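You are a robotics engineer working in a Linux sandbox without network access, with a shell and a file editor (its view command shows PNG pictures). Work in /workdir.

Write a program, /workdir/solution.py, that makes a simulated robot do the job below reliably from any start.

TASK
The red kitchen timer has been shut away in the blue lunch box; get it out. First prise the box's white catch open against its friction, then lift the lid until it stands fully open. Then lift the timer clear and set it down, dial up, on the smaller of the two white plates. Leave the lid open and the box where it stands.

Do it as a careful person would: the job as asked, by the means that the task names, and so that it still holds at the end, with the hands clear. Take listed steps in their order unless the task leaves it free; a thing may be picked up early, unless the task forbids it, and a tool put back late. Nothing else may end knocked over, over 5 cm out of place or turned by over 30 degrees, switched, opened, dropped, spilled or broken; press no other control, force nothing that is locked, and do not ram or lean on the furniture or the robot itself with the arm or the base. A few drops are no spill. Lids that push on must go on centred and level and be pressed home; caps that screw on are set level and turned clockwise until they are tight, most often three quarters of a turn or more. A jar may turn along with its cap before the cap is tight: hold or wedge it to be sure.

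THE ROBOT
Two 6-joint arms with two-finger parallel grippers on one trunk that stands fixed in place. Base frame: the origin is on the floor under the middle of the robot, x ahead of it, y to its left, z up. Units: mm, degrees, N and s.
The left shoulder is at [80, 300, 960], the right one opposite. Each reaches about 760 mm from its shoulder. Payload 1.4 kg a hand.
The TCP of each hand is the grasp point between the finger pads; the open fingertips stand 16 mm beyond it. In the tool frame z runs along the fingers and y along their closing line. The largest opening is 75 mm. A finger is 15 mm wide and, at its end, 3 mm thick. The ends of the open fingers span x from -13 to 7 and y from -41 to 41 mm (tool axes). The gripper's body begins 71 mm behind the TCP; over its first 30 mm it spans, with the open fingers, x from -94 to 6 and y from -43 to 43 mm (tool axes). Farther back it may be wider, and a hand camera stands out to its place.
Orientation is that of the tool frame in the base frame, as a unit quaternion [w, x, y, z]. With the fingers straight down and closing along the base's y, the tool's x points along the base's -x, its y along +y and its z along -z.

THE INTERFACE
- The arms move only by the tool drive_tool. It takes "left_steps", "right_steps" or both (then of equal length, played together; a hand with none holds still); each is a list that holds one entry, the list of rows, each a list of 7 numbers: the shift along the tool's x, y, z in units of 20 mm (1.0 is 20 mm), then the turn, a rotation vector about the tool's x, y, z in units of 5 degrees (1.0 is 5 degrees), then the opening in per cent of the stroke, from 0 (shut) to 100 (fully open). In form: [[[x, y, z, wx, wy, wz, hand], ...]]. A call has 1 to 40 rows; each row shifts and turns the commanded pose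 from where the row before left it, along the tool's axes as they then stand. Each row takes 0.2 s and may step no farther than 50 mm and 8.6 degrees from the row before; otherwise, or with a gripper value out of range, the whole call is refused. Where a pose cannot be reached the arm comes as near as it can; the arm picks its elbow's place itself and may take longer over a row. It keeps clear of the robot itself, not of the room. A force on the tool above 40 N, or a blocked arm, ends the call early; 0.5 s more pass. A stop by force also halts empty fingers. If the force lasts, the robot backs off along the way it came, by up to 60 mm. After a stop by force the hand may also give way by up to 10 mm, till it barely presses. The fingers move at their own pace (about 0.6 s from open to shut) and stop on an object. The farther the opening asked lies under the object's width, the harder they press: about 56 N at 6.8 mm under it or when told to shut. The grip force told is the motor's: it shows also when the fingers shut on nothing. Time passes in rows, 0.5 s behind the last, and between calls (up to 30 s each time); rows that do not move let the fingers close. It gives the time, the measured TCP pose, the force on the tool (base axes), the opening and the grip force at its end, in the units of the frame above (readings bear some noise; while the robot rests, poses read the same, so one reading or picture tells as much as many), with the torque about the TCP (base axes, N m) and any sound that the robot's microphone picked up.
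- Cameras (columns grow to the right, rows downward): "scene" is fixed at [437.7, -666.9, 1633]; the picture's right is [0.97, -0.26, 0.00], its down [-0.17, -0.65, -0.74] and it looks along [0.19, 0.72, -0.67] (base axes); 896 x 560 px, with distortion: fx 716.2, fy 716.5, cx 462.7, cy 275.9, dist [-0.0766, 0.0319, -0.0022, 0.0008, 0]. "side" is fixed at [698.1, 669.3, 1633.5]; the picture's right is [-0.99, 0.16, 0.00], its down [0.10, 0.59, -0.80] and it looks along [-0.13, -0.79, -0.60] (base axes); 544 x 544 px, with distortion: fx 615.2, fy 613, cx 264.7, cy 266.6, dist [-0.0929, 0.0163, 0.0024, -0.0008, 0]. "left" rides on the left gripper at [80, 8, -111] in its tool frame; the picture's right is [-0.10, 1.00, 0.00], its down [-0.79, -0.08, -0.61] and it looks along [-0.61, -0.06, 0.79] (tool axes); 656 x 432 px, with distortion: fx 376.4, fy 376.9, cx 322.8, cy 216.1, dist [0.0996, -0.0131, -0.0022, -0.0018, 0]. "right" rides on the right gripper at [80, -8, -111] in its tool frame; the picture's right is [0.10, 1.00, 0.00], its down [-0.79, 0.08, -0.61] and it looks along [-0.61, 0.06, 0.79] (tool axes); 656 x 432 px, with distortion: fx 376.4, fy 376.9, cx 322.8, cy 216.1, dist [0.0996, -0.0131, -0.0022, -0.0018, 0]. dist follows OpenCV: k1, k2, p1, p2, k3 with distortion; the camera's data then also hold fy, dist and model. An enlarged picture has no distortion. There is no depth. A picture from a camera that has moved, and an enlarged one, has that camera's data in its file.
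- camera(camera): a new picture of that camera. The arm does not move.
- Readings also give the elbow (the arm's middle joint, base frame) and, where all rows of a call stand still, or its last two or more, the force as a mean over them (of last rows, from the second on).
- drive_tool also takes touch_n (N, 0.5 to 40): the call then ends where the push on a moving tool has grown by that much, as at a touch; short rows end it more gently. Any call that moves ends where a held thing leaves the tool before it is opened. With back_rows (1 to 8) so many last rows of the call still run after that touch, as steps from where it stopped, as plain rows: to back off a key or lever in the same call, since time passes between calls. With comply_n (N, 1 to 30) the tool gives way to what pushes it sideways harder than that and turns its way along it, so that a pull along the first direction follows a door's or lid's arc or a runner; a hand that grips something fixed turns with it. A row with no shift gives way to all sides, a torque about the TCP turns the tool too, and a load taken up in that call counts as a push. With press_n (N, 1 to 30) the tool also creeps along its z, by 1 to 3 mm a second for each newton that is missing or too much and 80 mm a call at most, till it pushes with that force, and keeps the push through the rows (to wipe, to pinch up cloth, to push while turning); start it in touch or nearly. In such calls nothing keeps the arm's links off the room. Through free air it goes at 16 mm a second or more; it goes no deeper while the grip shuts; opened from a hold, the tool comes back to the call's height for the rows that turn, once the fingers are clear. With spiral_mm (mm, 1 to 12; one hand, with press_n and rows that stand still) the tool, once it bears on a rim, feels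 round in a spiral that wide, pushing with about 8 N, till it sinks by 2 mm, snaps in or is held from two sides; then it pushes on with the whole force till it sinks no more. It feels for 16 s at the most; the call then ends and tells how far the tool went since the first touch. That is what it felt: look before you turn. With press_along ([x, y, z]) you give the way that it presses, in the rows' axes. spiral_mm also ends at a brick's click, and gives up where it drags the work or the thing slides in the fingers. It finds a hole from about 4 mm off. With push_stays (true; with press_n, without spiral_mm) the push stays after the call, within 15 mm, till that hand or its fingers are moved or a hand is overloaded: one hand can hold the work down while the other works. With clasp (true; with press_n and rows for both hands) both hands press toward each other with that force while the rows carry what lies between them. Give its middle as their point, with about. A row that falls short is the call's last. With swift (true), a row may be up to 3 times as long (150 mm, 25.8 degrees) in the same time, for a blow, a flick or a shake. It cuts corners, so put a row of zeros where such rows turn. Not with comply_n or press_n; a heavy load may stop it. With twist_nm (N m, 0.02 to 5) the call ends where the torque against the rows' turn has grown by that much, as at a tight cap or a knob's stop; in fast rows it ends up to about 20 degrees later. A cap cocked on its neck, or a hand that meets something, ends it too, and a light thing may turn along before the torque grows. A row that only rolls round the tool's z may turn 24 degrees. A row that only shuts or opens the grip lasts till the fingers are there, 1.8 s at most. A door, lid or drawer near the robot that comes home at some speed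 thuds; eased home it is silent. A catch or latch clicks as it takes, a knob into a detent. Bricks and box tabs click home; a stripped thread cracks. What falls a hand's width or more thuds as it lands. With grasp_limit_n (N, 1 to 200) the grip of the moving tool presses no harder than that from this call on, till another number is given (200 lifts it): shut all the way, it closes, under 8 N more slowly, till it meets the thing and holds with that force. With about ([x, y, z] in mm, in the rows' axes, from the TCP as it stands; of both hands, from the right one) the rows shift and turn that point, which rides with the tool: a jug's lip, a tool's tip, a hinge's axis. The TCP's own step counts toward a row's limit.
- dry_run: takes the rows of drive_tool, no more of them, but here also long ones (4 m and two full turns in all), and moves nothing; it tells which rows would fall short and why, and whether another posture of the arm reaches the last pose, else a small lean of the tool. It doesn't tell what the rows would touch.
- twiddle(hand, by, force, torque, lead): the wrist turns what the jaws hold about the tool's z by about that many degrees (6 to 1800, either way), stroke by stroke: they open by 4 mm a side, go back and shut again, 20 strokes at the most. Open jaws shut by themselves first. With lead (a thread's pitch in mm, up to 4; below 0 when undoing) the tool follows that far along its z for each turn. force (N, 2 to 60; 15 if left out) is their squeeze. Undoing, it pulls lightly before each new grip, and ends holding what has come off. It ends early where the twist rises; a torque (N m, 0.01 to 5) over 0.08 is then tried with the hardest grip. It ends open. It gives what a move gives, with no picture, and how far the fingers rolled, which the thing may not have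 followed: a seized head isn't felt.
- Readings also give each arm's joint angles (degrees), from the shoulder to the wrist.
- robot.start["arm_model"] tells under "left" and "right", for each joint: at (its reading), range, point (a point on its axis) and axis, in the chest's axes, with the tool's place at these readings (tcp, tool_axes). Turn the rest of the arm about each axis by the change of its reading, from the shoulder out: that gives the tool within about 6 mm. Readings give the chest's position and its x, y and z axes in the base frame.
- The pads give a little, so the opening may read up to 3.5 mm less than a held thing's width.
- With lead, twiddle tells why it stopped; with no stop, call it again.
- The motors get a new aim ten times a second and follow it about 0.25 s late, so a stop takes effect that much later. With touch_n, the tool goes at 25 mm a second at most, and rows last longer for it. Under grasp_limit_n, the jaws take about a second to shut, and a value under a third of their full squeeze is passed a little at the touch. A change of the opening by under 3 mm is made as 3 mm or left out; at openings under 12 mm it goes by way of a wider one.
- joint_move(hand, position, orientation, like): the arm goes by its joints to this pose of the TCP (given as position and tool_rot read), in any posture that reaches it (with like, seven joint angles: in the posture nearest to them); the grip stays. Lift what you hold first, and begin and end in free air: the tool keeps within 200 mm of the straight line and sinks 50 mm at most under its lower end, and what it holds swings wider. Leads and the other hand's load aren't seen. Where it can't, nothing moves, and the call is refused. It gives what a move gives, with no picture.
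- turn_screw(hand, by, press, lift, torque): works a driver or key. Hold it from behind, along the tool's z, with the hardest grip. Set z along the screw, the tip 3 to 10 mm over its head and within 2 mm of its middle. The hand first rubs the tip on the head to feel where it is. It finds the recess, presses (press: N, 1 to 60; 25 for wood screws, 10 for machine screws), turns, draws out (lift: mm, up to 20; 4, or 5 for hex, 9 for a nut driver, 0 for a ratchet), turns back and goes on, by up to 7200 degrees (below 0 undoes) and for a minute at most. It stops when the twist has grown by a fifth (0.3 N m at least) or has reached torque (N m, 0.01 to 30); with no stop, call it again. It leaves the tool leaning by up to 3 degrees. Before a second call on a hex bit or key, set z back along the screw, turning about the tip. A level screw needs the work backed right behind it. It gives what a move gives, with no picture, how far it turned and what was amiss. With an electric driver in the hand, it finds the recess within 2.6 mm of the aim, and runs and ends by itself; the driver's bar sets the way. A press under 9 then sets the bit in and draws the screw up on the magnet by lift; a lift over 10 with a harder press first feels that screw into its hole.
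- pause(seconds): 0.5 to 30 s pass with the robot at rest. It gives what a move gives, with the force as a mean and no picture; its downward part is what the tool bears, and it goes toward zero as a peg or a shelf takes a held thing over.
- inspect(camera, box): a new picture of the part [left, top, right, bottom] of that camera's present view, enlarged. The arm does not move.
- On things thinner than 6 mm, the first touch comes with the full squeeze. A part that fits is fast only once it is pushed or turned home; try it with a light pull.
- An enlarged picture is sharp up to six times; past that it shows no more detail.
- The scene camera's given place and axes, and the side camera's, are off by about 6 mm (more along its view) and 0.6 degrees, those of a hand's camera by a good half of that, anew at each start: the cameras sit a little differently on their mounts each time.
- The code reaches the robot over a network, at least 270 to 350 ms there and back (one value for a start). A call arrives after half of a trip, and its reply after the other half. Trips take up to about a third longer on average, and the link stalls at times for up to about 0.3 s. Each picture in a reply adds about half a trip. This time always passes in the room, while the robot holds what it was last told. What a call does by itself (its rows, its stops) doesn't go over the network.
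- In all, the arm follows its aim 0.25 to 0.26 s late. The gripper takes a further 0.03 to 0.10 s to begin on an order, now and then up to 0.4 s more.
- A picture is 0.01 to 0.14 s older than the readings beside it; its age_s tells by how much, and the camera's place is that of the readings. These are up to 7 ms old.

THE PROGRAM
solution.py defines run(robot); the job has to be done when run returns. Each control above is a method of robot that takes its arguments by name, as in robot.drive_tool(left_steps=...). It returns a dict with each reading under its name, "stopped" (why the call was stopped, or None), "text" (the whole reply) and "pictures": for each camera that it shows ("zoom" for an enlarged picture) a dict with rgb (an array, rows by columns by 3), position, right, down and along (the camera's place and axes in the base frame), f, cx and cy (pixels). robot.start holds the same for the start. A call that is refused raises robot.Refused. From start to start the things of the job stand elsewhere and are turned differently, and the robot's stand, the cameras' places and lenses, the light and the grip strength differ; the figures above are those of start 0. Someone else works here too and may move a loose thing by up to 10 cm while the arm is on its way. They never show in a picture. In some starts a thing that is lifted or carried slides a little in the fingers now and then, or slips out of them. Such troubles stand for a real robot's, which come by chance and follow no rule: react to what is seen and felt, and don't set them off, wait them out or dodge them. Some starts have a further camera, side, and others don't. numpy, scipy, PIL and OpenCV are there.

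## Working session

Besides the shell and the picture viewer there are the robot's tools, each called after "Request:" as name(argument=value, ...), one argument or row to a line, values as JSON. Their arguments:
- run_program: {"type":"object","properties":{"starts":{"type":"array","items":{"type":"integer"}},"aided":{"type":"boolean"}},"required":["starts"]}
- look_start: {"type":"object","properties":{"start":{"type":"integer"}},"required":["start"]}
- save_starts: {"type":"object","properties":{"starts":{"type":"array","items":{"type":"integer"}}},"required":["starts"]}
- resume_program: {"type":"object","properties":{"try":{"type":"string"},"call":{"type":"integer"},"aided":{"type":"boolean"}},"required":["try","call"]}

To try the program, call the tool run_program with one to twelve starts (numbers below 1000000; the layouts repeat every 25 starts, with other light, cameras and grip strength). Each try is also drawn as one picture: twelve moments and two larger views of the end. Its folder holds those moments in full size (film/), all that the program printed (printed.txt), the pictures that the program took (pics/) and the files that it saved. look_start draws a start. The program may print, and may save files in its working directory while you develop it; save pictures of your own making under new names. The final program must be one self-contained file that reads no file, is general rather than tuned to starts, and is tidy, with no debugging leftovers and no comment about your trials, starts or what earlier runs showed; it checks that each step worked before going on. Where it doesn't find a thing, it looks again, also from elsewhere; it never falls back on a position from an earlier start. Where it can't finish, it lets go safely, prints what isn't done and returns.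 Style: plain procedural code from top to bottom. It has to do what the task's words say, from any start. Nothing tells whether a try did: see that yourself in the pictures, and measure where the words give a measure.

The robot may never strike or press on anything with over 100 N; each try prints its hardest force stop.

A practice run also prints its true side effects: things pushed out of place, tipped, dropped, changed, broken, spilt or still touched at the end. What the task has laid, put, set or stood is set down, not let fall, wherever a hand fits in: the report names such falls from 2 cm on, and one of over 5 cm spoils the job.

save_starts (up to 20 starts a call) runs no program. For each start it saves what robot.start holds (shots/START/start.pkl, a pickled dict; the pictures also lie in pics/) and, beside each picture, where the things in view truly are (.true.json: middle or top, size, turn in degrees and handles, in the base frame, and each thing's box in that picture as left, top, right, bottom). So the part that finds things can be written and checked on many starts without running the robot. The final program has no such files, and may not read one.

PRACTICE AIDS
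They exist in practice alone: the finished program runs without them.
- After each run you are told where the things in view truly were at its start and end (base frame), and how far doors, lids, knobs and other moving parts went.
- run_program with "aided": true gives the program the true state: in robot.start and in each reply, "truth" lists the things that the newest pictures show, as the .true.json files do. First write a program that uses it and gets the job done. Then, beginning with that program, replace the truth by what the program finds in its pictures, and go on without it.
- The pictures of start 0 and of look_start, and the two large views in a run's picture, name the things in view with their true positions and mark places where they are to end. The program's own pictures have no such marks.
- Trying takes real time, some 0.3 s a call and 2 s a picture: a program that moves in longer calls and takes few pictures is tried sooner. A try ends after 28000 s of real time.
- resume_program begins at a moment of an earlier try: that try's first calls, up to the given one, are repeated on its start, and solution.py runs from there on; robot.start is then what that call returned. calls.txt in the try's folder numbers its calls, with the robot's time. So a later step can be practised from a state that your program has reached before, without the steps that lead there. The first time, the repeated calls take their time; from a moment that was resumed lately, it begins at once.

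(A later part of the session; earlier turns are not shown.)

View /tmp/m0.png

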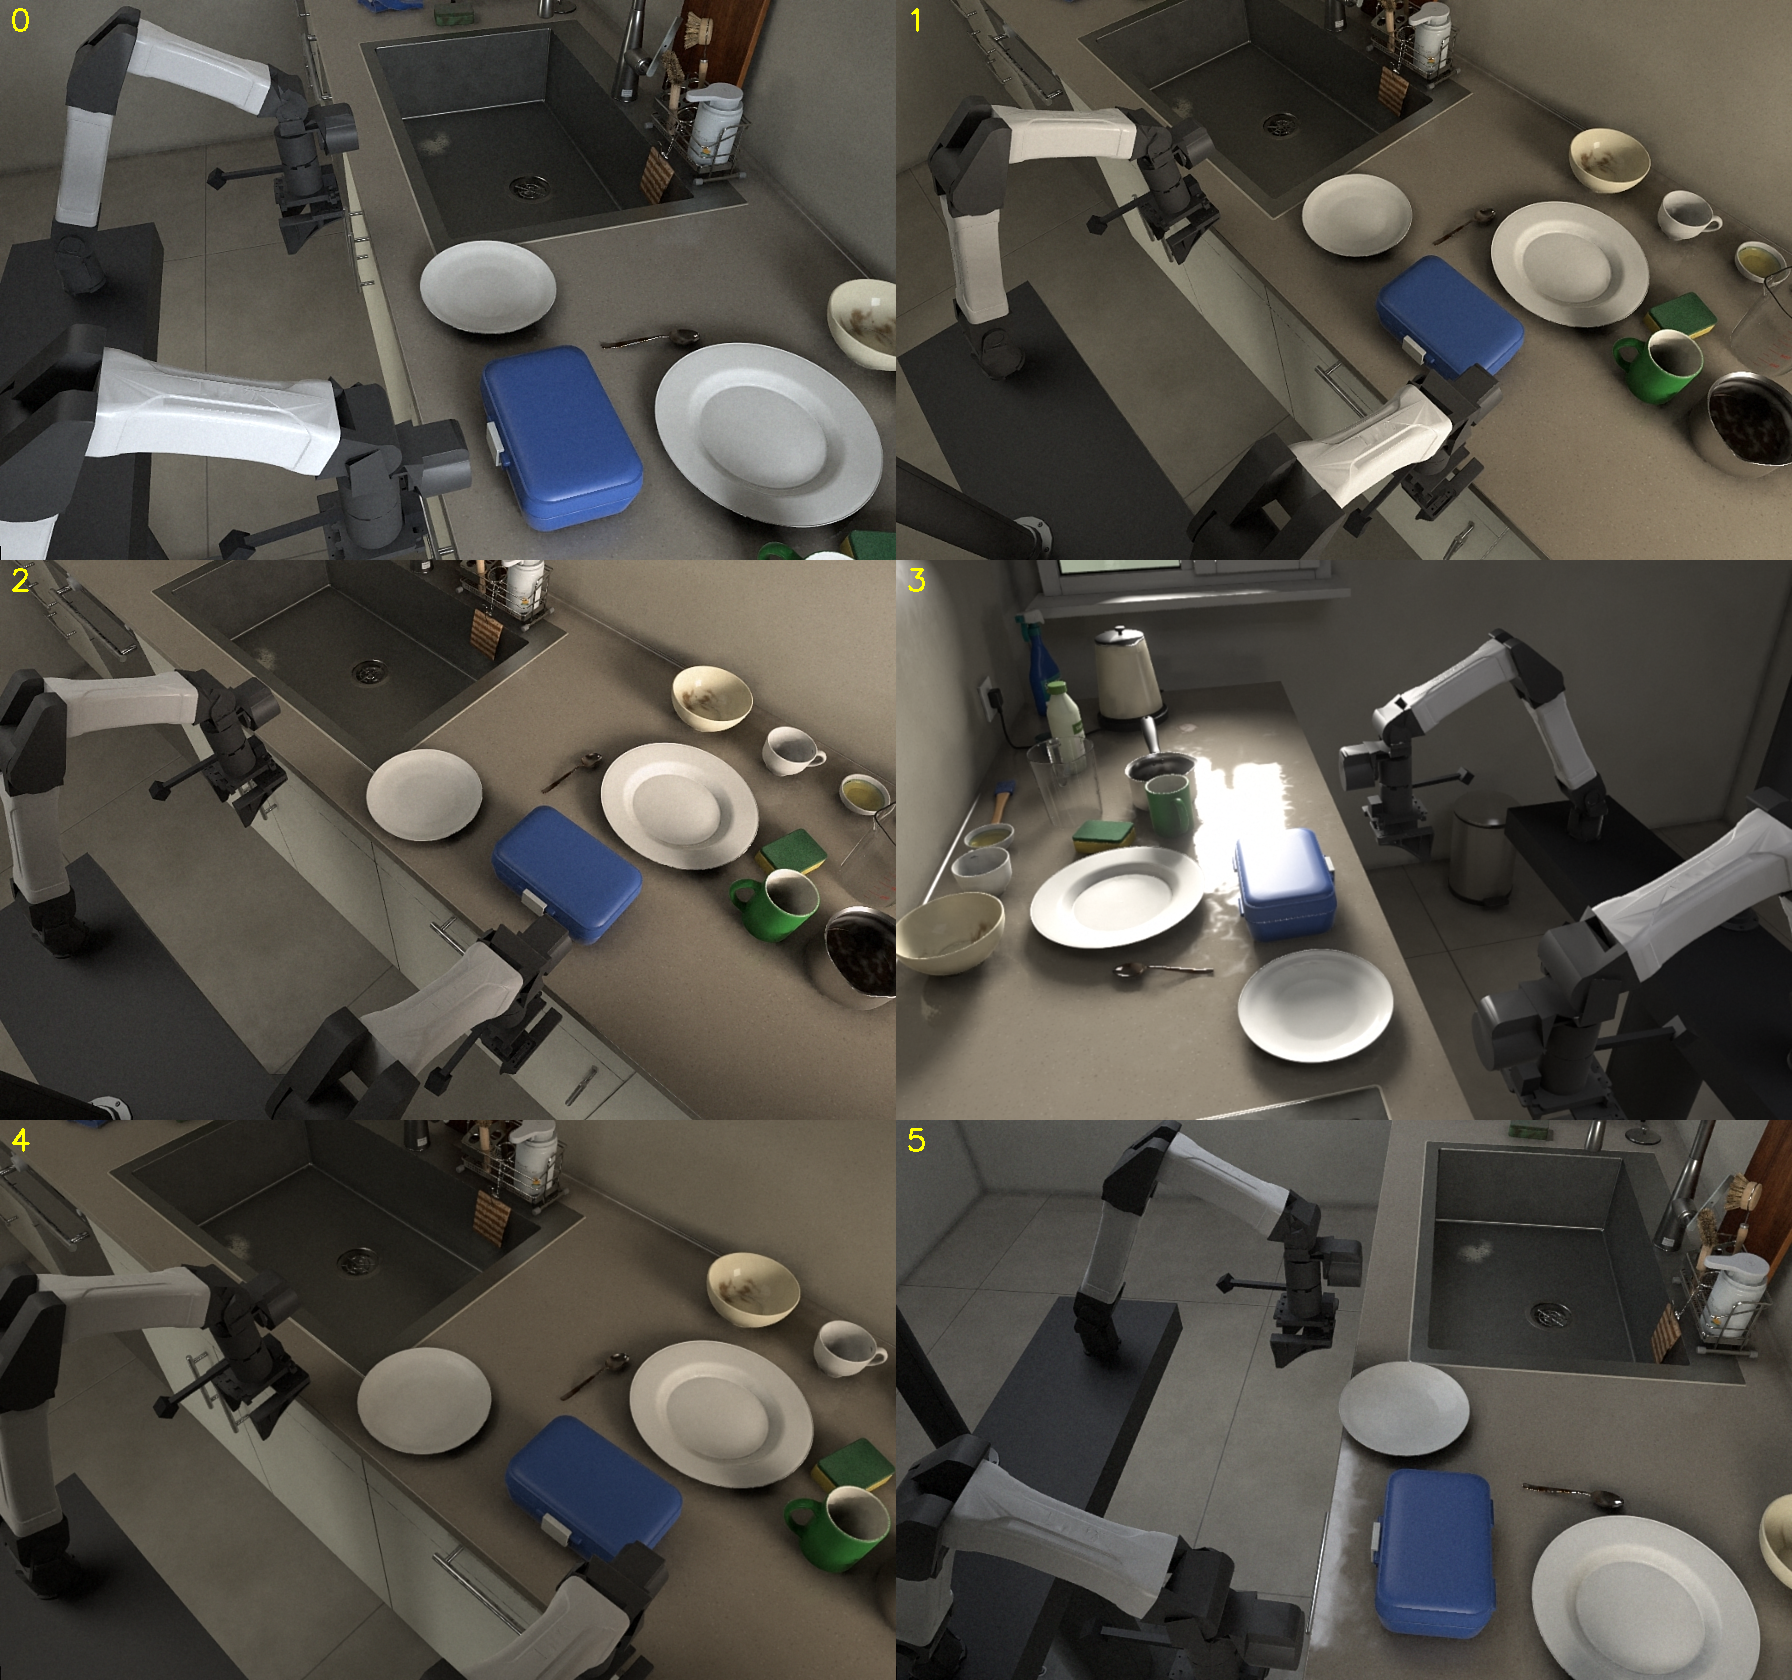

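View /tmp/m1.png

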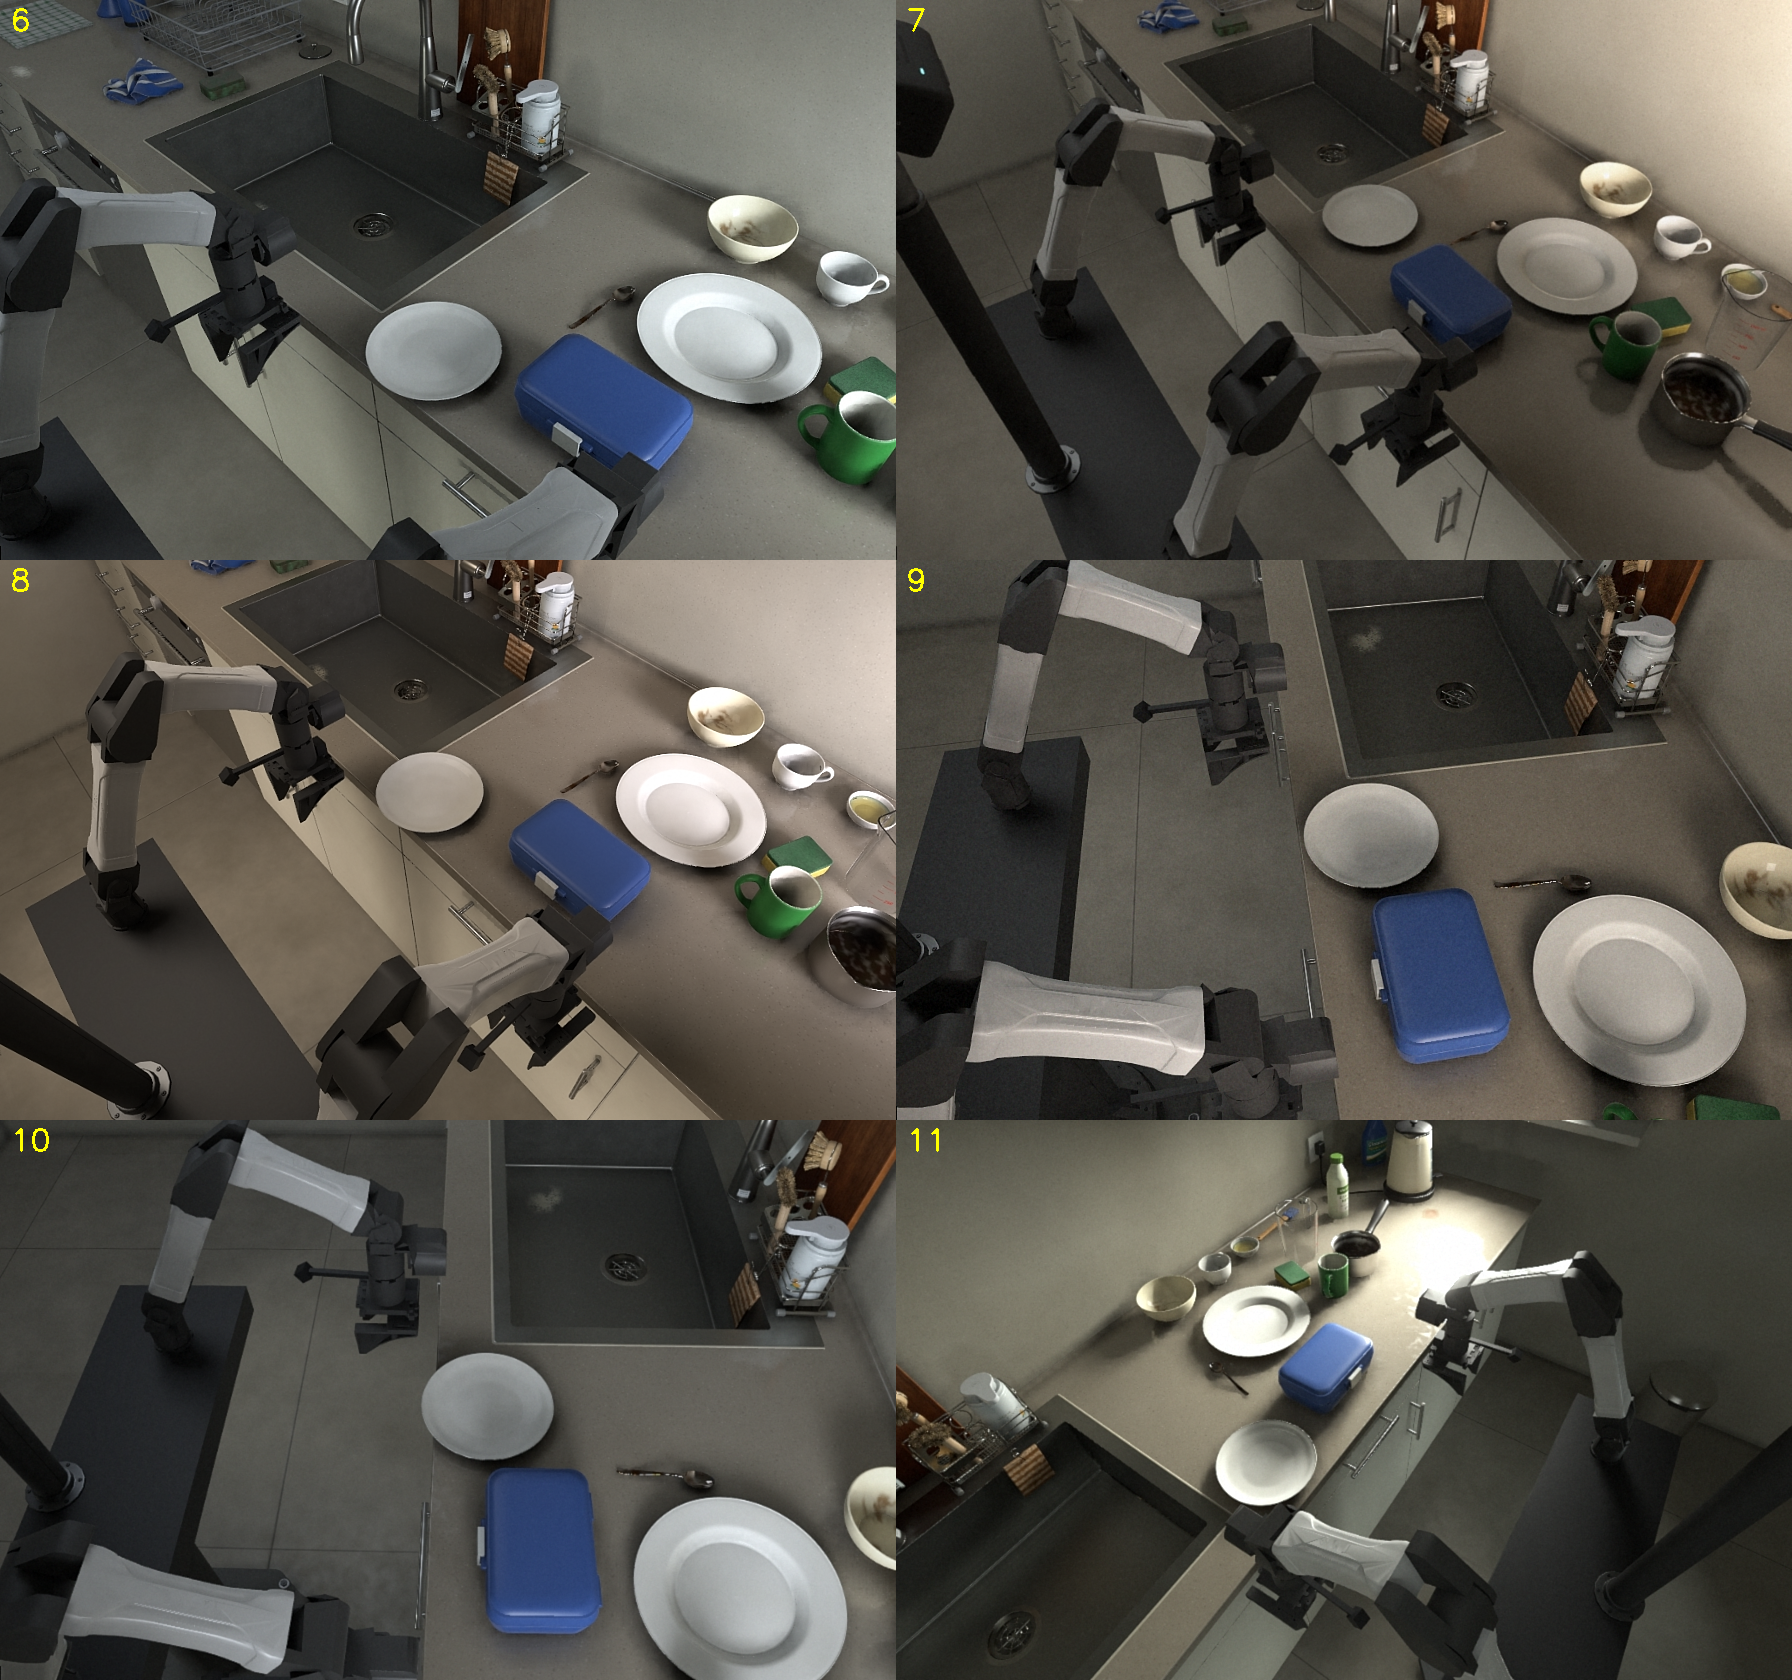

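View /tmp/m2.png

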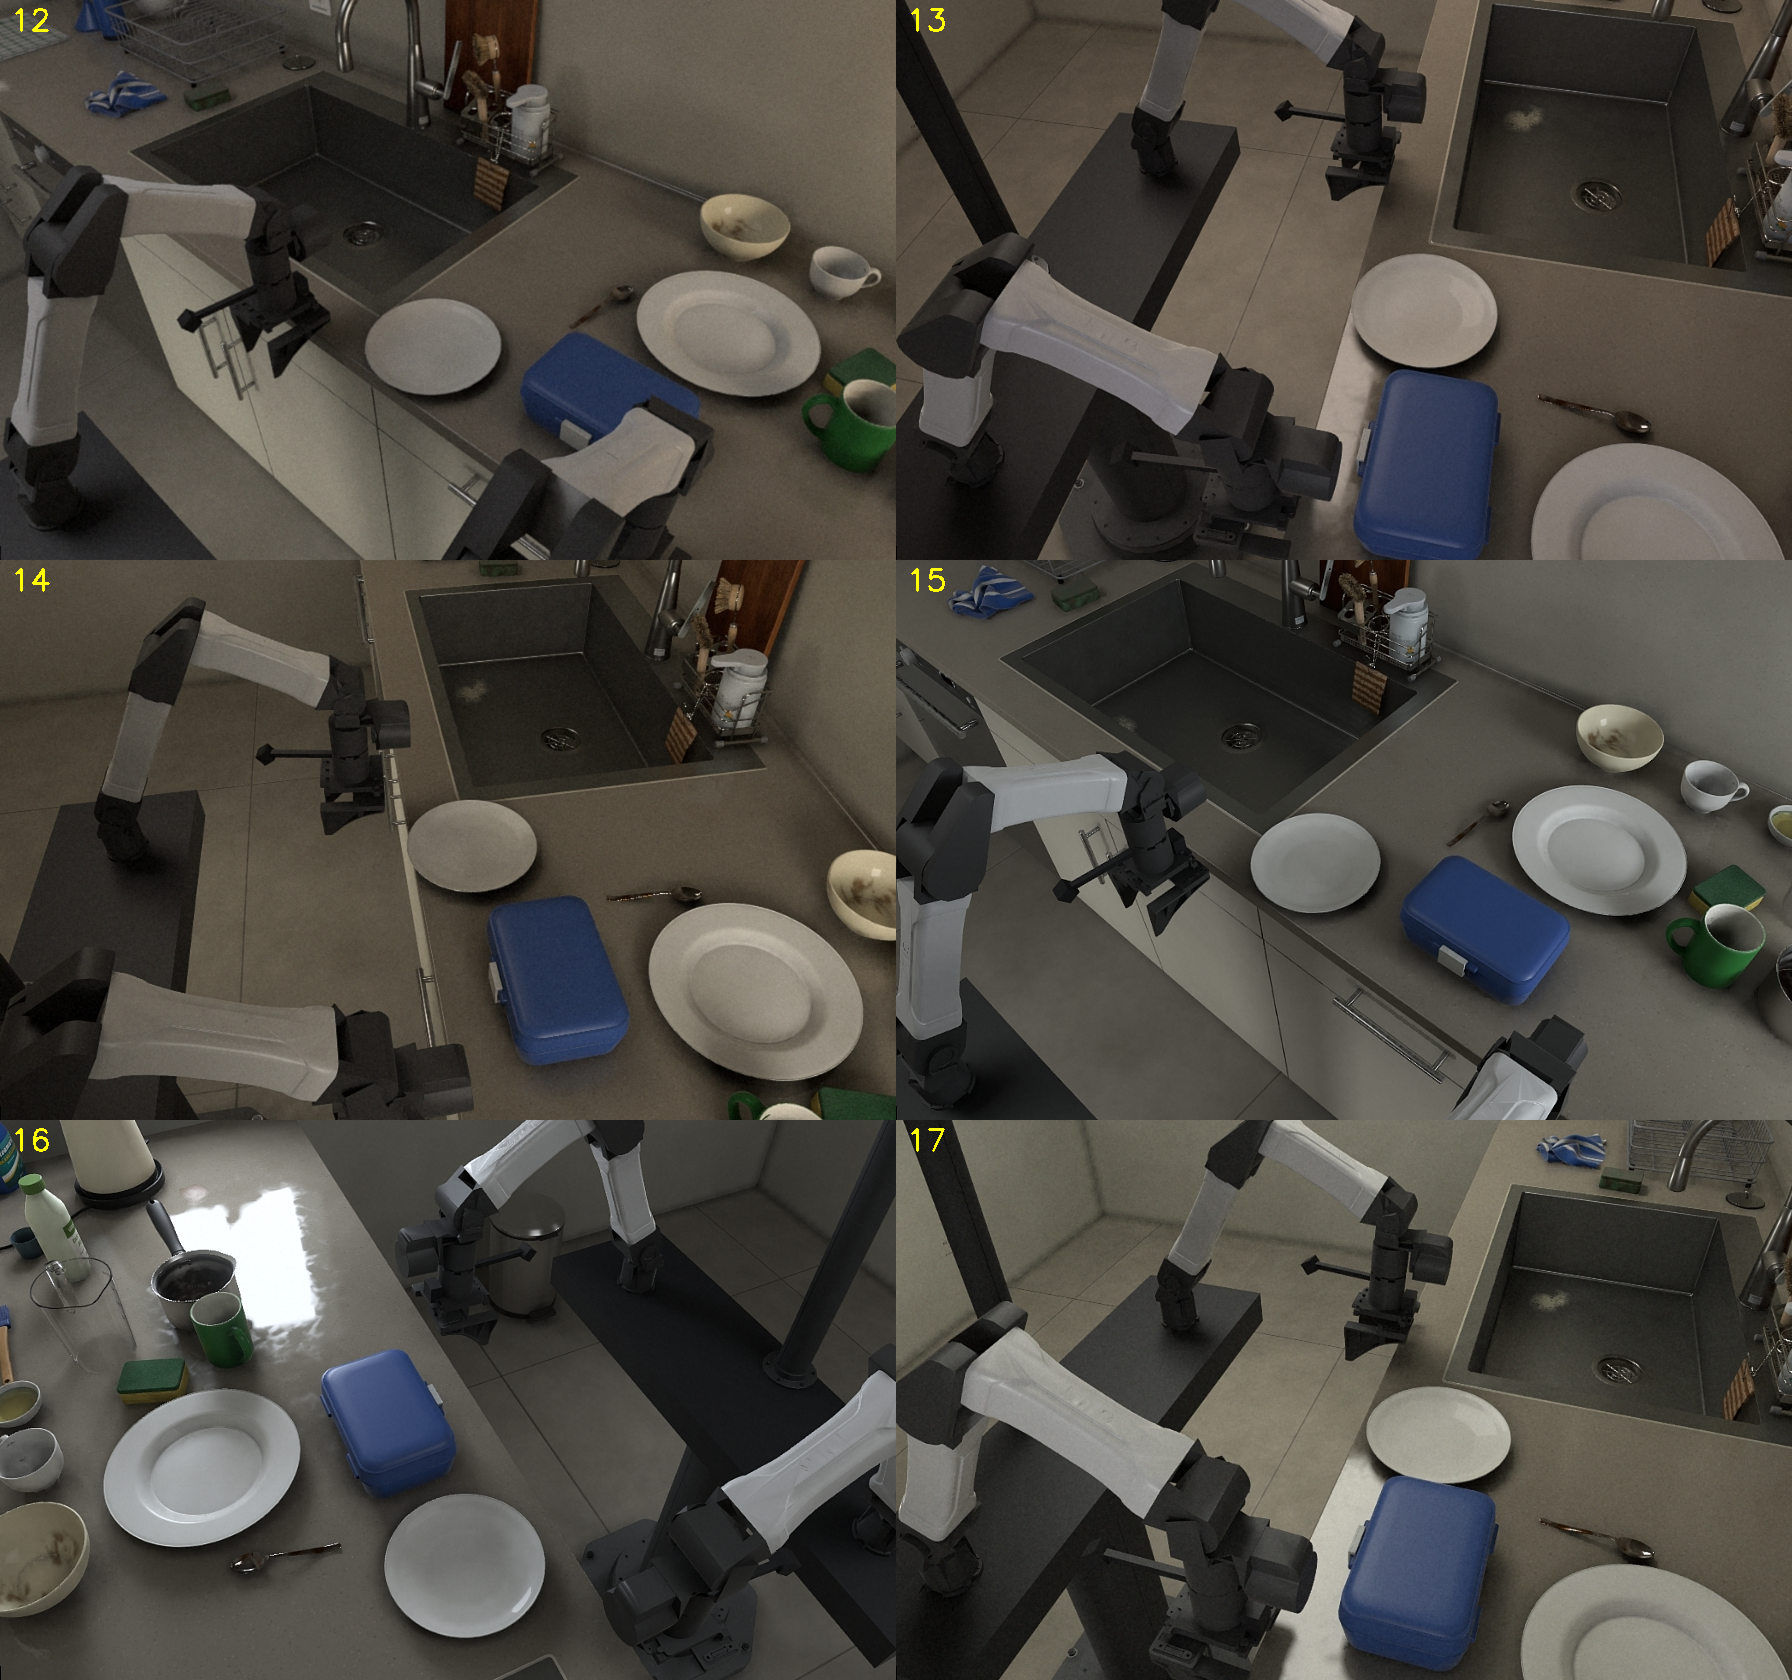

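```bash
cd /workdir; python3 -c "
import json,glob
for i in range(20):
    T={}
    for f in glob.glob(f'shots/{i}/pics/*.true.json'):
        for t in json.load(open(f))['things']: T[t['name']]=t
    print(i)
    for n,t in sorted(T.items()):
        if 'drawer' in n: continue
        print('   ',n,{k:v for k,v in t.items() if k not in ('name','box','moves','tilt','now')})
"
```

```text
0
    crumby side plate {'centre': [671.0, 63.0, 910.0], 'size': [200.0, 197.0, 20.0], 'yaw': 171.0, 'foot_top_z': [900.0, 920.0]}
    lunch box {'centre': [670.0, -220.0, 921.0], 'size': [210.0, 138.0, 43.0], 'yaw': -90.0, 'foot_top_z': [900.0, 943.0]}
    lunch box catch {'centre': [594.0, -220.0, 944.0], 'handles': [[592.0, -220.0, 956.0]], 'axis': [0.0, -1.0, 0.0], 'pivot': [598.0, -220.0, 930.0], 'shut_open': [0.0, 70.0]}
    lunch box lid {'centre': [667.0, -220.0, 967.0], 'handles': [[598.0, -220.0, 950.0]], 'axis': [0.0, 1.0, 0.0], 'pivot': [741.0, -220.0, 944.0], 'shut_open': [0.0, 105.0]}
1
    crumby side plate {'centre': [680.0, 106.0, 910.0], 'size': [200.0, 197.0, 20.0], 'yaw': 90.0, 'foot_top_z': [900.0, 920.0]}
    lunch box {'centre': [620.0, -170.0, 921.0], 'size': [210.0, 138.0, 43.0], 'yaw': -90.0, 'foot_top_z': [900.0, 943.0]}
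    lunch box catch {'centre': [544.0, -170.0, 944.0], 'handles': [[542.0, -170.0, 956.0]], 'axis': [0.0, -1.0, 0.0], 'pivot': [548.0, -170.0, 930.0], 'shut_open': [0.0, 70.0]}
    lunch box lid {'centre': [617.0, -170.0, 967.0], 'handles': [[548.0, -170.0, 950.0]], 'axis': [0.0, 1.0, 0.0], 'pivot': [691.0, -170.0, 944.0], 'shut_open': [0.0, 105.0]}
    used mug {'centre': [785.0, -425.0, 947.0], 'size': [116.0, 78.0, 95.0], 'yaw': 110.0, 'foot_top_z': [900.0, 995.0], 'handles': [[767.0, -375.0, 955.0]]}
2
    crumby side plate {'centre': [639.0, 60.0, 910.0], 'size': [200.0, 197.0, 20.0], 'yaw': -150.0, 'foot_top_z': [900.0, 920.0]}
    lunch box {'centre': [670.0, -220.0, 921.0], 'size': [210.0, 138.0, 43.0], 'yaw': -90.0, 'foot_top_z': [900.0, 943.0]}
    lunch box catch {'centre': [594.0, -220.0, 944.0], 'handles': [[592.0, -220.0, 956.0]], 'axis': [0.0, -1.0, 0.0], 'pivot': [598.0, -220.0, 930.0], 'shut_open': [0.0, 70.0]}
    lunch box lid {'centre': [667.0, -220.0, 967.0], 'handles': [[598.0, -220.0, 950.0]], 'axis': [0.0, 1.0, 0.0], 'pivot': [741.0, -220.0, 944.0], 'shut_open': [0.0, 105.0]}
3
    crumby side plate {'centre': [665.0, 80.0, 910.0], 'size': [200.0, 197.0, 20.0], 'yaw': -90.0, 'foot_top_z': [900.0, 920.0]}
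    lunch box {'centre': [670.0, -170.0, 921.0], 'size': [210.0, 138.0, 43.0], 'yaw': -90.0, 'foot_top_z': [900.0, 943.0]}
    lunch box catch {'centre': [594.0, -170.0, 944.0], 'handles': [[592.0, -170.0, 956.0]], 'axis': [0.0, -1.0, 0.0], 'pivot': [598.0, -170.0, 930.0], 'shut_open': [0.0, 70.0]}
    lunch box lid {'centre': [667.0, -170.0, 967.0], 'handles': [[598.0, -170.0, 950.0]], 'axis': [0.0, 1.0, 0.0], 'pivot': [741.0, -170.0, 944.0], 'shut_open': [0.0, 105.0]}
4
    crumby side plate {'centre': [593.0, 115.0, 910.0], 'size': [200.0, 197.0, 20.0], 'yaw': -102.0, 'foot_top_z': [900.0, 920.0]}
    lunch box {'centre': [620.0, -170.0, 921.0], 'size': [210.0, 138.0, 43.0], 'yaw': -90.0, 'foot_top_z': [900.0, 943.0]}
    lunch box catch {'centre': [544.0, -170.0, 944.0], 'handles': [[542.0, -170.0, 956.0]], 'axis': [0.0, -1.0, 0.0], 'pivot': [548.0, -170.0, 930.0], 'shut_open': [0.0, 70.0]}
    lunch box lid {'centre': [617.0, -170.0, 967.0], 'handles': [[548.0, -170.0, 950.0]], 'axis': [0.0, 1.0, 0.0], 'pivot': [691.0, -170.0, 944.0], 'shut_open': [0.0, 105.0]}
    used mug {'centre': [785.0, -425.0, 947.0], 'size': [116.0, 78.0, 95.0], 'yaw': 110.0, 'foot_top_z': [900.0, 995.0], 'handles': [[767.0, -375.0, 955.0]]}
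5
    crumby side plate {'centre': [616.0, 143.0, 910.0], 'size': [200.0, 197.0, 20.0], 'yaw': -109.0, 'foot_top_z': [900.0, 920.0]}
    lunch box {'centre': [670.0, -120.0, 921.0], 'size': [210.0, 138.0, 43.0], 'yaw': -90.0, 'foot_top_z': [900.0, 943.0]}
    lunch box catch {'centre': [594.0, -120.0, 944.0], 'handles': [[592.0, -120.0, 956.0]], 'axis': [0.0, -1.0, 0.0], 'pivot': [598.0, -120.0, 930.0], 'shut_open': [0.0, 70.0]}
    lunch box lid {'centre': [667.0, -120.0, 967.0], 'handles': [[598.0, -120.0, 950.0]], 'axis': [0.0, 1.0, 0.0], 'pivot': [741.0, -120.0, 944.0], 'shut_open': [0.0, 105.0]}
6
    crumby side plate {'centre': [608.0, 83.0, 910.0], 'size': [200.0, 197.0, 20.0], 'yaw': 7.0, 'foot_top_z': [900.0, 920.0]}
    lunch box {'centre': [670.0, -170.0, 921.0], 'size': [210.0, 138.0, 43.0], 'yaw': -90.0, 'foot_top_z': [900.0, 943.0]}
    lunch box catch {'centre': [594.0, -170.0, 944.0], 'handles': [[592.0, -170.0, 956.0]], 'axis': [0.0, -1.0, 0.0], 'pivot': [598.0, -170.0, 930.0], 'shut_open': [0.0, 70.0]}
    lunch box lid {'centre': [667.0, -170.0, 967.0], 'handles': [[598.0, -170.0, 950.0]], 'axis': [0.0, 1.0, 0.0], 'pivot': [741.0, -170.0, 944.0], 'shut_open': [0.0, 105.0]}
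7
    crumby side plate {'centre': [701.0, 172.0, 910.0], 'size': [200.0, 197.0, 20.0], 'yaw': 88.0, 'foot_top_z': [900.0, 920.0]}
    lunch box {'centre': [670.0, -120.0, 921.0], 'size': [210.0, 138.0, 43.0], 'yaw': -90.0, 'foot_top_z': [900.0, 943.0]}
    lunch box catch {'centre': [594.0, -120.0, 944.0], 'handles': [[592.0, -120.0, 956.0]], 'axis': [0.0, -1.0, 0.0], 'pivot': [598.0, -120.0, 930.0], 'shut_open': [0.0, 70.0]}
    lunch box lid {'centre': [667.0, -120.0, 967.0], 'handles': [[598.0, -120.0, 950.0]], 'axis': [0.0, 1.0, 0.0], 'pivot': [741.0, -120.0, 944.0], 'shut_open': [0.0, 105.0]}
8
    crumby side plate {'centre': [601.0, 127.0, 910.0], 'size': [200.0, 197.0, 20.0], 'yaw': 91.0, 'foot_top_z': [900.0, 920.0]}
    lunch box {'centre': [670.0, -170.0, 921.0], 'size': [210.0, 138.0, 43.0], 'yaw': -90.0, 'foot_top_z': [900.0, 943.0]}
    lunch box catch {'centre': [594.0, -170.0, 944.0], 'handles': [[592.0, -170.0, 956.0]], 'axis': [0.0, -1.0, 0.0], 'pivot': [598.0, -170.0, 930.0], 'shut_open': [0.0, 70.0]}
    lunch box lid {'centre': [667.0, -170.0, 967.0], 'handles': [[598.0, -170.0, 950.0]], 'axis': [0.0, 1.0, 0.0], 'pivot': [741.0, -170.0, 944.0], 'shut_open': [0.0, 105.0]}
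9
    crumby side plate {'centre': [632.0, 80.0, 910.0], 'size': [200.0, 197.0, 20.0], 'yaw': -94.0, 'foot_top_z': [900.0, 920.0]}
    lunch box {'centre': [670.0, -170.0, 921.0], 'size': [210.0, 138.0, 43.0], 'yaw': -90.0, 'foot_top_z': [900.0, 943.0]}
    lunch box catch {'centre': [594.0, -170.0, 944.0], 'handles': [[592.0, -170.0, 956.0]], 'axis': [0.0, -1.0, 0.0], 'pivot': [598.0, -170.0, 930.0], 'shut_open': [0.0, 70.0]}
    lunch box lid {'centre': [667.0, -170.0, 967.0], 'handles': [[598.0, -170.0, 950.0]], 'axis': [0.0, 1.0, 0.0], 'pivot': [741.0, -170.0, 944.0], 'shut_open': [0.0, 105.0]}
10
    crumby side plate {'centre': [606.0, 124.0, 910.0], 'size': [200.0, 197.0, 20.0], 'yaw': 174.0, 'foot_top_z': [900.0, 920.0]}
    lunch box {'centre': [670.0, -120.0, 921.0], 'size': [210.0, 138.0, 43.0], 'yaw': -90.0, 'foot_top_z': [900.0, 943.0]}
    lunch box catch {'centre': [594.0, -120.0, 944.0], 'handles': [[592.0, -120.0, 956.0]], 'axis': [0.0, -1.0, 0.0], 'pivot': [598.0, -120.0, 930.0], 'shut_open': [0.0, 70.0]}
    lunch box lid {'centre': [667.0, -120.0, 967.0], 'handles': [[598.0, -120.0, 950.0]], 'axis': [0.0, 1.0, 0.0], 'pivot': [741.0, -120.0, 944.0], 'shut_open': [0.0, 105.0]}
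11
    crumby side plate {'centre': [636.0, 140.0, 910.0], 'size': [200.0, 197.0, 20.0], 'yaw': 48.0, 'foot_top_z': [900.0, 920.0]}
    lunch box {'centre': [670.0, -120.0, 921.0], 'size': [210.0, 138.0, 43.0], 'yaw': -90.0, 'foot_top_z': [900.0, 943.0]}
    lunch box catch {'centre': [594.0, -120.0, 944.0], 'handles': [[592.0, -120.0, 956.0]], 'axis': [0.0, -1.0, 0.0], 'pivot': [598.0, -120.0, 930.0], 'shut_open': [0.0, 70.0]}
    lunch box lid {'centre': [667.0, -120.0, 967.0], 'handles': [[598.0, -120.0, 950.0]], 'axis': [0.0, 1.0, 0.0], 'pivot': [741.0, -120.0, 944.0], 'shut_open': [0.0, 105.0]}
12
    crumby side plate {'centre': [566.0, 95.0, 910.0], 'size': [200.0, 197.0, 20.0], 'yaw': 175.0, 'foot_top_z': [900.0, 920.0]}
    lunch box {'centre': [620.0, -170.0, 921.0], 'size': [210.0, 138.0, 43.0], 'yaw': -90.0, 'foot_top_z': [900.0, 943.0]}
    lunch box catch {'centre': [544.0, -170.0, 944.0], 'handles': [[542.0, -170.0, 956.0]], 'axis': [0.0, -1.0, 0.0], 'pivot': [548.0, -170.0, 930.0], 'shut_open': [0.0, 70.0]}
    lunch box lid {'centre': [617.0, -170.0, 967.0], 'handles': [[548.0, -170.0, 950.0]], 'axis': [0.0, 1.0, 0.0], 'pivot': [691.0, -170.0, 944.0], 'shut_open': [0.0, 105.0]}
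    used mug {'centre': [785.0, -425.0, 947.0], 'size': [116.0, 78.0, 95.0], 'yaw': 110.0, 'foot_top_z': [900.0, 995.0], 'handles': [[767.0, -375.0, 955.0]]}
13
    crumby side plate {'centre': [579.0, 21.0, 910.0], 'size': [200.0, 197.0, 20.0], 'yaw': 170.0, 'foot_top_z': [900.0, 920.0]}
    lunch box {'centre': [620.0, -220.0, 921.0], 'size': [210.0, 138.0, 43.0], 'yaw': -90.0, 'foot_top_z': [900.0, 943.0]}
    lunch box catch {'centre': [544.0, -220.0, 944.0], 'handles': [[542.0, -220.0, 956.0]], 'axis': [0.0, -1.0, 0.0], 'pivot': [548.0, -220.0, 930.0], 'shut_open': [0.0, 70.0]}
    lunch box lid {'centre': [617.0, -220.0, 967.0], 'handles': [[548.0, -220.0, 950.0]], 'axis': [0.0, 1.0, 0.0], 'pivot': [691.0, -220.0, 944.0], 'shut_open': [0.0, 105.0]}
    used mug {'centre': [785.0, -475.0, 947.0], 'size': [116.0, 78.0, 95.0], 'yaw': 110.0, 'foot_top_z': [900.0, 995.0], 'handles': [[767.0, -425.0, 955.0]]}
14
    crumby side plate {'centre': [616.0, 150.0, 910.0], 'size': [200.0, 197.0, 20.0], 'yaw': 168.0, 'foot_top_z': [900.0, 920.0]}
    lunch box {'centre': [670.0, -120.0, 921.0], 'size': [210.0, 138.0, 43.0], 'yaw': -90.0, 'foot_top_z': [900.0, 943.0]}
    lunch box catch {'centre': [594.0, -120.0, 944.0], 'handles': [[592.0, -120.0, 956.0]], 'axis': [0.0, -1.0, 0.0], 'pivot': [598.0, -120.0, 930.0], 'shut_open': [0.0, 70.0]}
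    lunch box lid {'centre': [667.0, -120.0, 967.0], 'handles': [[598.0, -120.0, 950.0]], 'axis': [0.0, 1.0, 0.0], 'pivot': [741.0, -120.0, 944.0], 'shut_open': [0.0, 105.0]}
15
    crumby side plate {'centre': [624.0, 152.0, 910.0], 'size': [200.0, 197.0, 20.0], 'yaw': -85.0, 'foot_top_z': [900.0, 920.0]}
    lunch box {'centre': [670.0, -120.0, 921.0], 'size': [210.0, 138.0, 43.0], 'yaw': -90.0, 'foot_top_z': [900.0, 943.0]}
    lunch box catch {'centre': [594.0, -120.0, 944.0], 'handles': [[592.0, -120.0, 956.0]], 'axis': [0.0, -1.0, 0.0], 'pivot': [598.0, -120.0, 930.0], 'shut_open': [0.0, 70.0]}
    lunch box lid {'centre': [667.0, -120.0, 967.0], 'handles': [[598.0, -120.0, 950.0]], 'axis': [0.0, 1.0, 0.0], 'pivot': [741.0, -120.0, 944.0], 'shut_open': [0.0, 105.0]}
16
    crumby side plate {'centre': [610.0, 118.0, 910.0], 'size': [200.0, 197.0, 20.0], 'yaw': 87.0, 'foot_top_z': [900.0, 920.0]}
    lunch box {'centre': [620.0, -120.0, 921.0], 'size': [210.0, 138.0, 43.0], 'yaw': -90.0, 'foot_top_z': [900.0, 943.0]}
    lunch box catch {'centre': [544.0, -120.0, 944.0], 'handles': [[542.0, -120.0, 956.0]], 'axis': [0.0, -1.0, 0.0], 'pivot': [548.0, -120.0, 930.0], 'shut_open': [0.0, 70.0]}
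    lunch box lid {'centre': [617.0, -120.0, 967.0], 'handles': [[548.0, -120.0, 950.0]], 'axis': [0.0, 1.0, 0.0], 'pivot': [691.0, -120.0, 944.0], 'shut_open': [0.0, 105.0]}
    used mug {'centre': [785.0, -375.0, 947.0], 'size': [116.0, 78.0, 95.0], 'yaw': 110.0, 'foot_top_z': [900.0, 995.0], 'handles': [[767.0, -325.0, 955.0]]}
17
    crumby side plate {'centre': [588.0, 75.0, 910.0], 'size': [200.0, 197.0, 20.0], 'yaw': -75.0, 'foot_top_z': [900.0, 920.0]}
    lunch box {'centre': [620.0, -170.0, 921.0], 'size': [210.0, 138.0, 43.0], 'yaw': -90.0, 'foot_top_z': [900.0, 943.0]}
    lunch box catch {'centre': [544.0, -170.0, 944.0], 'handles': [[542.0, -170.0, 956.0]], 'axis': [0.0, -1.0, 0.0], 'pivot': [548.0, -170.0, 930.0], 'shut_open': [0.0, 70.0]}
    lunch box lid {'centre': [617.0, -170.0, 967.0], 'handles': [[548.0, -170.0, 950.0]], 'axis': [0.0, 1.0, 0.0], 'pivot': [691.0, -170.0, 944.0], 'shut_open': [0.0, 105.0]}
    used mug {'centre': [785.0, -425.0, 947.0], 'size': [116.0, 78.0, 95.0], 'yaw': 110.0, 'foot_top_z': [900.0, 995.0], 'handles': [[767.0, -375.0, 955.0]]}
18
    crumby side plate {'centre': [595.0, 116.0, 910.0], 'size': [200.0, 197.0, 20.0], 'yaw': -78.0, 'foot_top_z': [900.0, 920.0]}
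    lunch box {'centre': [620.0, -120.0, 921.0], 'size': [210.0, 138.0, 43.0], 'yaw': -90.0, 'foot_top_z': [900.0, 943.0]}
    lunch box catch {'centre': [544.0, -120.0, 944.0], 'handles': [[542.0, -120.0, 956.0]], 'axis': [0.0, -1.0, 0.0], 'pivot': [548.0, -120.0, 930.0], 'shut_open': [0.0, 70.0]}
    lunch box lid {'centre': [617.0, -120.0, 967.0], 'handles': [[548.0, -120.0, 950.0]], 'axis': [0.0, 1.0, 0.0], 'pivot': [691.0, -120.0, 944.0], 'shut_open': [0.0, 105.0]}
    used mug {'centre': [785.0, -375.0, 947.0], 'size': [116.0, 78.0, 95.0], 'yaw': 110.0, 'foot_top_z': [900.0, 995.0], 'handles': [[767.0, -325.0, 955.0]]}
19
    crumby side plate {'centre': [601.0, 143.0, 910.0], 'size': [200.0, 197.0, 20.0], 'yaw': -177.0, 'foot_top_z': [900.0, 920.0]}
    lunch box {'centre': [620.0, -120.0, 921.0], 'size': [210.0, 138.0, 43.0], 'yaw': -90.0, 'foot_top_z': [900.0, 943.0]}
    lunch box catch {'centre': [544.0, -120.0, 944.0], 'handles': [[542.0, -120.0, 956.0]], 'axis': [0.0, -1.0, 0.0], 'pivot': [548.0, -120.0, 930.0], 'shut_open': [0.0, 70.0]}
    lunch box lid {'centre': [617.0, -120.0, 967.0], 'handles': [[548.0, -120.0, 950.0]], 'axis': [0.0, 1.0, 0.0], 'pivot': [691.0, -120.0, 944.0], 'shut_open': [0.0, 105.0]}
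    used mug {'centre': [785.0, -375.0, 947.0], 'size': [116.0, 78.0, 95.0], 'yaw': 110.0, 'foot_top_z': [900.0, 995.0], 'handles': [[767.0, -325.0, 955.0]]}
```

```bash
mkdir -p /workdir/dev && cd /workdir/dev && cat > kin.py <<'EOF'
import numpy as np, pickle
from scipy.spatial.transform import Rotation as Rot
from scipy.optimize import least_squares
S=pickle.load(open('/workdir/shots/0/start.pkl','rb'))
def fk(hand,q,S=S,pts=False):
    m=S['arm_model'][hand]
    R=np.eye(3); t=np.zeros(3); P=[]
    for i in range(7):
        a=np.array(m['axis'][i]); p=np.array(m['point'][i])
        P.append(R@p+t+S['chest position'])
        if not a.any(): continue
        Ri=Rot.from_rotvec(a/np.linalg.norm(a)*np.radians(q[i]-m['at'][i])).as_matrix()
        t=t+R@(p-Ri@p); R=R@Ri
    out=R@np.array(m['tcp'])+t+S['chest position'], R@np.array(m['tool_axes']).T
    return out+(np.array(P),) if pts else out
def ik(hand,p,R,q0=None,S=S):
    m=S['arm_model'][hand]; idx=[0,1,3,4,5,6]
    lo=np.array(m['range'])[idx,0]; hi=np.array(m['range'])[idx,1]
    q=np.array(m['at'] if q0 is None else q0,float)
    def res(x):
        q[idx]=x; pp,RR=fk(hand,q,S)
        return np.r_[pp-p,200*Rot.from_matrix(RR@R.T).as_rotvec()]
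    r=least_squares(res,np.clip(q[idx],lo+.01,hi-.01),bounds=(lo,hi))
    q[idx]=r.x
    return q.copy(),np.linalg.norm(r.fun)
def ori(pitch,yaw=0,roll=0):
    return (Rot.from_euler('z',yaw,degrees=True)*Rot.from_euler('y',180-pitch,degrees=True)*Rot.from_euler('z',roll,degrees=True)).as_matrix()
if __name__=='__main__':
    np.set_printoptions(precision=1,suppress=True,linewidth=150)
    print(ori(45))
    for hand,p in [('right',(594,-220,950)),('right',(594,-120,950)),('right',(670,-120,915)),('right',(700,-120,915)),('right',(778,-120,1082)),('right',(620,120,925)),('right',(660,140,925)),('left',(670,-120,915)),('left',(670,-170,915)),('left',(670,-220,915)),('left',(701,172,925)),('left',(671,63,925))]:
        sy=-300 if hand=='right' else 300
        yaw=np.degrees(np.arctan2(p[1]-sy,p[0]-60))
        for y in (0,yaw):
            ok=[pitch for pitch in range(0,130,5) if ik(hand,np.array(p),ori(pitch,y))[1]<0.5]
            print(hand,p,'yaw %.0f'%y,ok[:1],ok[-1:])
EOF
python3 kin.py
```

```text
[[-0.7  0.   0.7]
 [ 0.   1.   0. ]
 [-0.7  0.  -0.7]]
right (594, -220, 950) yaw 0 [25] [100]
right (594, -220, 950) yaw 9 [25] [100]
right (594, -120, 950) yaw 0 [30] [100]
right (594, -120, 950) yaw 19 [30] [100]
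right (670, -120, 915) yaw 0 [45] [105]
right (670, -120, 915) yaw 16 [45] [105]
right (700, -120, 915) yaw 0 [50] [110]
right (700, -120, 915) yaw 16 [50] [110]
right (778, -120, 1082) yaw 0 [90] [125]
right (778, -120, 1082) yaw 14 [90] [125]
right (620, 120, 925) yaw 0 [70] [120]
right (620, 120, 925) yaw 37 [60] [120]
right (660, 140, 925) yaw 0 [] []
right (660, 140, 925) yaw 36 [75] [120]
left (670, -120, 915) yaw 0 [95] [95]
left (670, -120, 915) yaw -35 [70] [120]
left (670, -170, 915) yaw 0 [] []
left (670, -170, 915) yaw -38 [85] [110]
left (670, -220, 915) yaw 0 [] []
left (670, -220, 915) yaw -40 [] []
left (701, 172, 925) yaw 0 [50] [110]
left (701, 172, 925) yaw -11 [50] [110]
left (671, 63, 925) yaw 0 [50] [110]
left (671, 63, 925) yaw -21 [50] [110]
```

```bash
cd /workdir && cat > dev/base.py <<'EOF'
import numpy as np, cv2, pickle
from scipy.spatial.transform import Rotation as Rot
np.set_printoptions(precision=1,suppress=True,linewidth=170)
def ori(pitch,yaw=0,roll=0):
    return (Rot.from_euler('z',yaw,degrees=True)*Rot.from_euler('y',180-pitch,degrees=True)*Rot.from_euler('z',roll,degrees=True)).as_matrix()
def pose(r,h):
    w,x,y,z=r[h+'_tool_rot']
    return np.array(r[h+'_position']),Rot.from_quat([x,y,z,w]).as_matrix()
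CMD={}; LAST={}; LOG=[]
def init(robot):
    LAST['r']=robot.start
    for h in ('left','right'):
        p,R=pose(robot.start,h); CMD[h]=[p,R,robot.start[h+'_gripper_width']/0.75]
def rows_to(h,wps,grip=None,step=25,turn=6):
    p,R,g=CMD[h]; rows=[]
    if grip is not None: g=grip
    for p1,R1 in wps:
        p1=np.array(p1,float)
        rv=Rot.from_matrix(R.T@R1).as_rotvec(degrees=True)
        n=max(1,int(np.ceil(max(np.linalg.norm(p1-p)/step,np.linalg.norm(rv)/turn))))
        d=(p1-p)/n; dR=Rot.from_rotvec(rv/n,degrees=True).as_matrix()
        for i in range(n):
            rows.append([float(v) for v in np.r_[R.T@d/20,rv/n/5,min(100,g)]]); p=p+d; R=R@dR
    CMD[h]=[p,R,g]
    return rows
def show(r,h,tag=''):
    p,R=pose(r,h)
    print(tag,'t',r['time'],h,p,'cmd-read',CMD[h][0]-p,Rot.from_matrix(CMD[h][1]@R.T).as_rotvec(degrees=True),'F',r[h+'_contact_force'],'w',r[h+'_gripper_width'],r[h+'_gripper_force'],'q',r[h+'_joint angles'],r['stopped'],list(r.get('pictures',{})))
def keep(r,tag):
    LOG.append((tag,r)); pickle.dump(LOG,open('log.pkl','wb'))
def go(robot,h,wps,grip=None,step=25,turn=6,still=0,tag='',**kw):
    rows=rows_to(h,wps,grip,step,turn)
    rows+= [[0,0,0,0,0,0,rows[-1][6]]]*still
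    for i in range(0,len(rows),40):
        r=robot.drive_tool(**{h+'_steps':[rows[i:i+40]]},**kw)
    show(r,h,tag); LAST['r']=r; keep(r,tag)
    return r
def truth(r):
    return {t['name']:t for t in r.get('truth',[])}
EOF
cat dev/base.py > solution.py; cat >> solution.py <<'EOF'
def run(robot):
    init(robot)
    print(robot.start.get('truth'))
    keep(robot.inspect(camera='scene',box=[470,400,560,490]),'z')
    keep(robot.inspect(camera='scene',box=[460,330,680,550]),'z')
    keep(robot.inspect(camera='side',box=[150,225,270,345]),'z')
    r=go(robot,'right',[((400,-300,1050),ori(0))],tag='up')
    print(r['text'])
    r=go(robot,'right',[((520,-220,1080),ori(10))],tag='a')
    r=go(robot,'right',[((540,-220,1010),ori(20))],tag='b')
    r=go(robot,'right',[((560,-220,990),ori(30))],tag='c')
    r=go(robot,'right',[((560,-220,960),ori(40))],tag='d')
    r=robot.camera(camera='right'); print(r['text']); keep(r,'cam')
    r=robot.inspect(camera='right',box=[220,100,440,300]); print(r['text']); keep(r,'cam')
    r=go(robot,'right',[((540,-300,1000),ori(30)),((560,-330,975),ori(35,50))],tag='e')
    r=robot.camera(camera='right'); keep(r,'cam')
    r=robot.camera(camera='scene'); keep(r,'cam')
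    r=robot.camera(camera='side'); keep(r,'cam')
EOF
```

```text
(no output)
```

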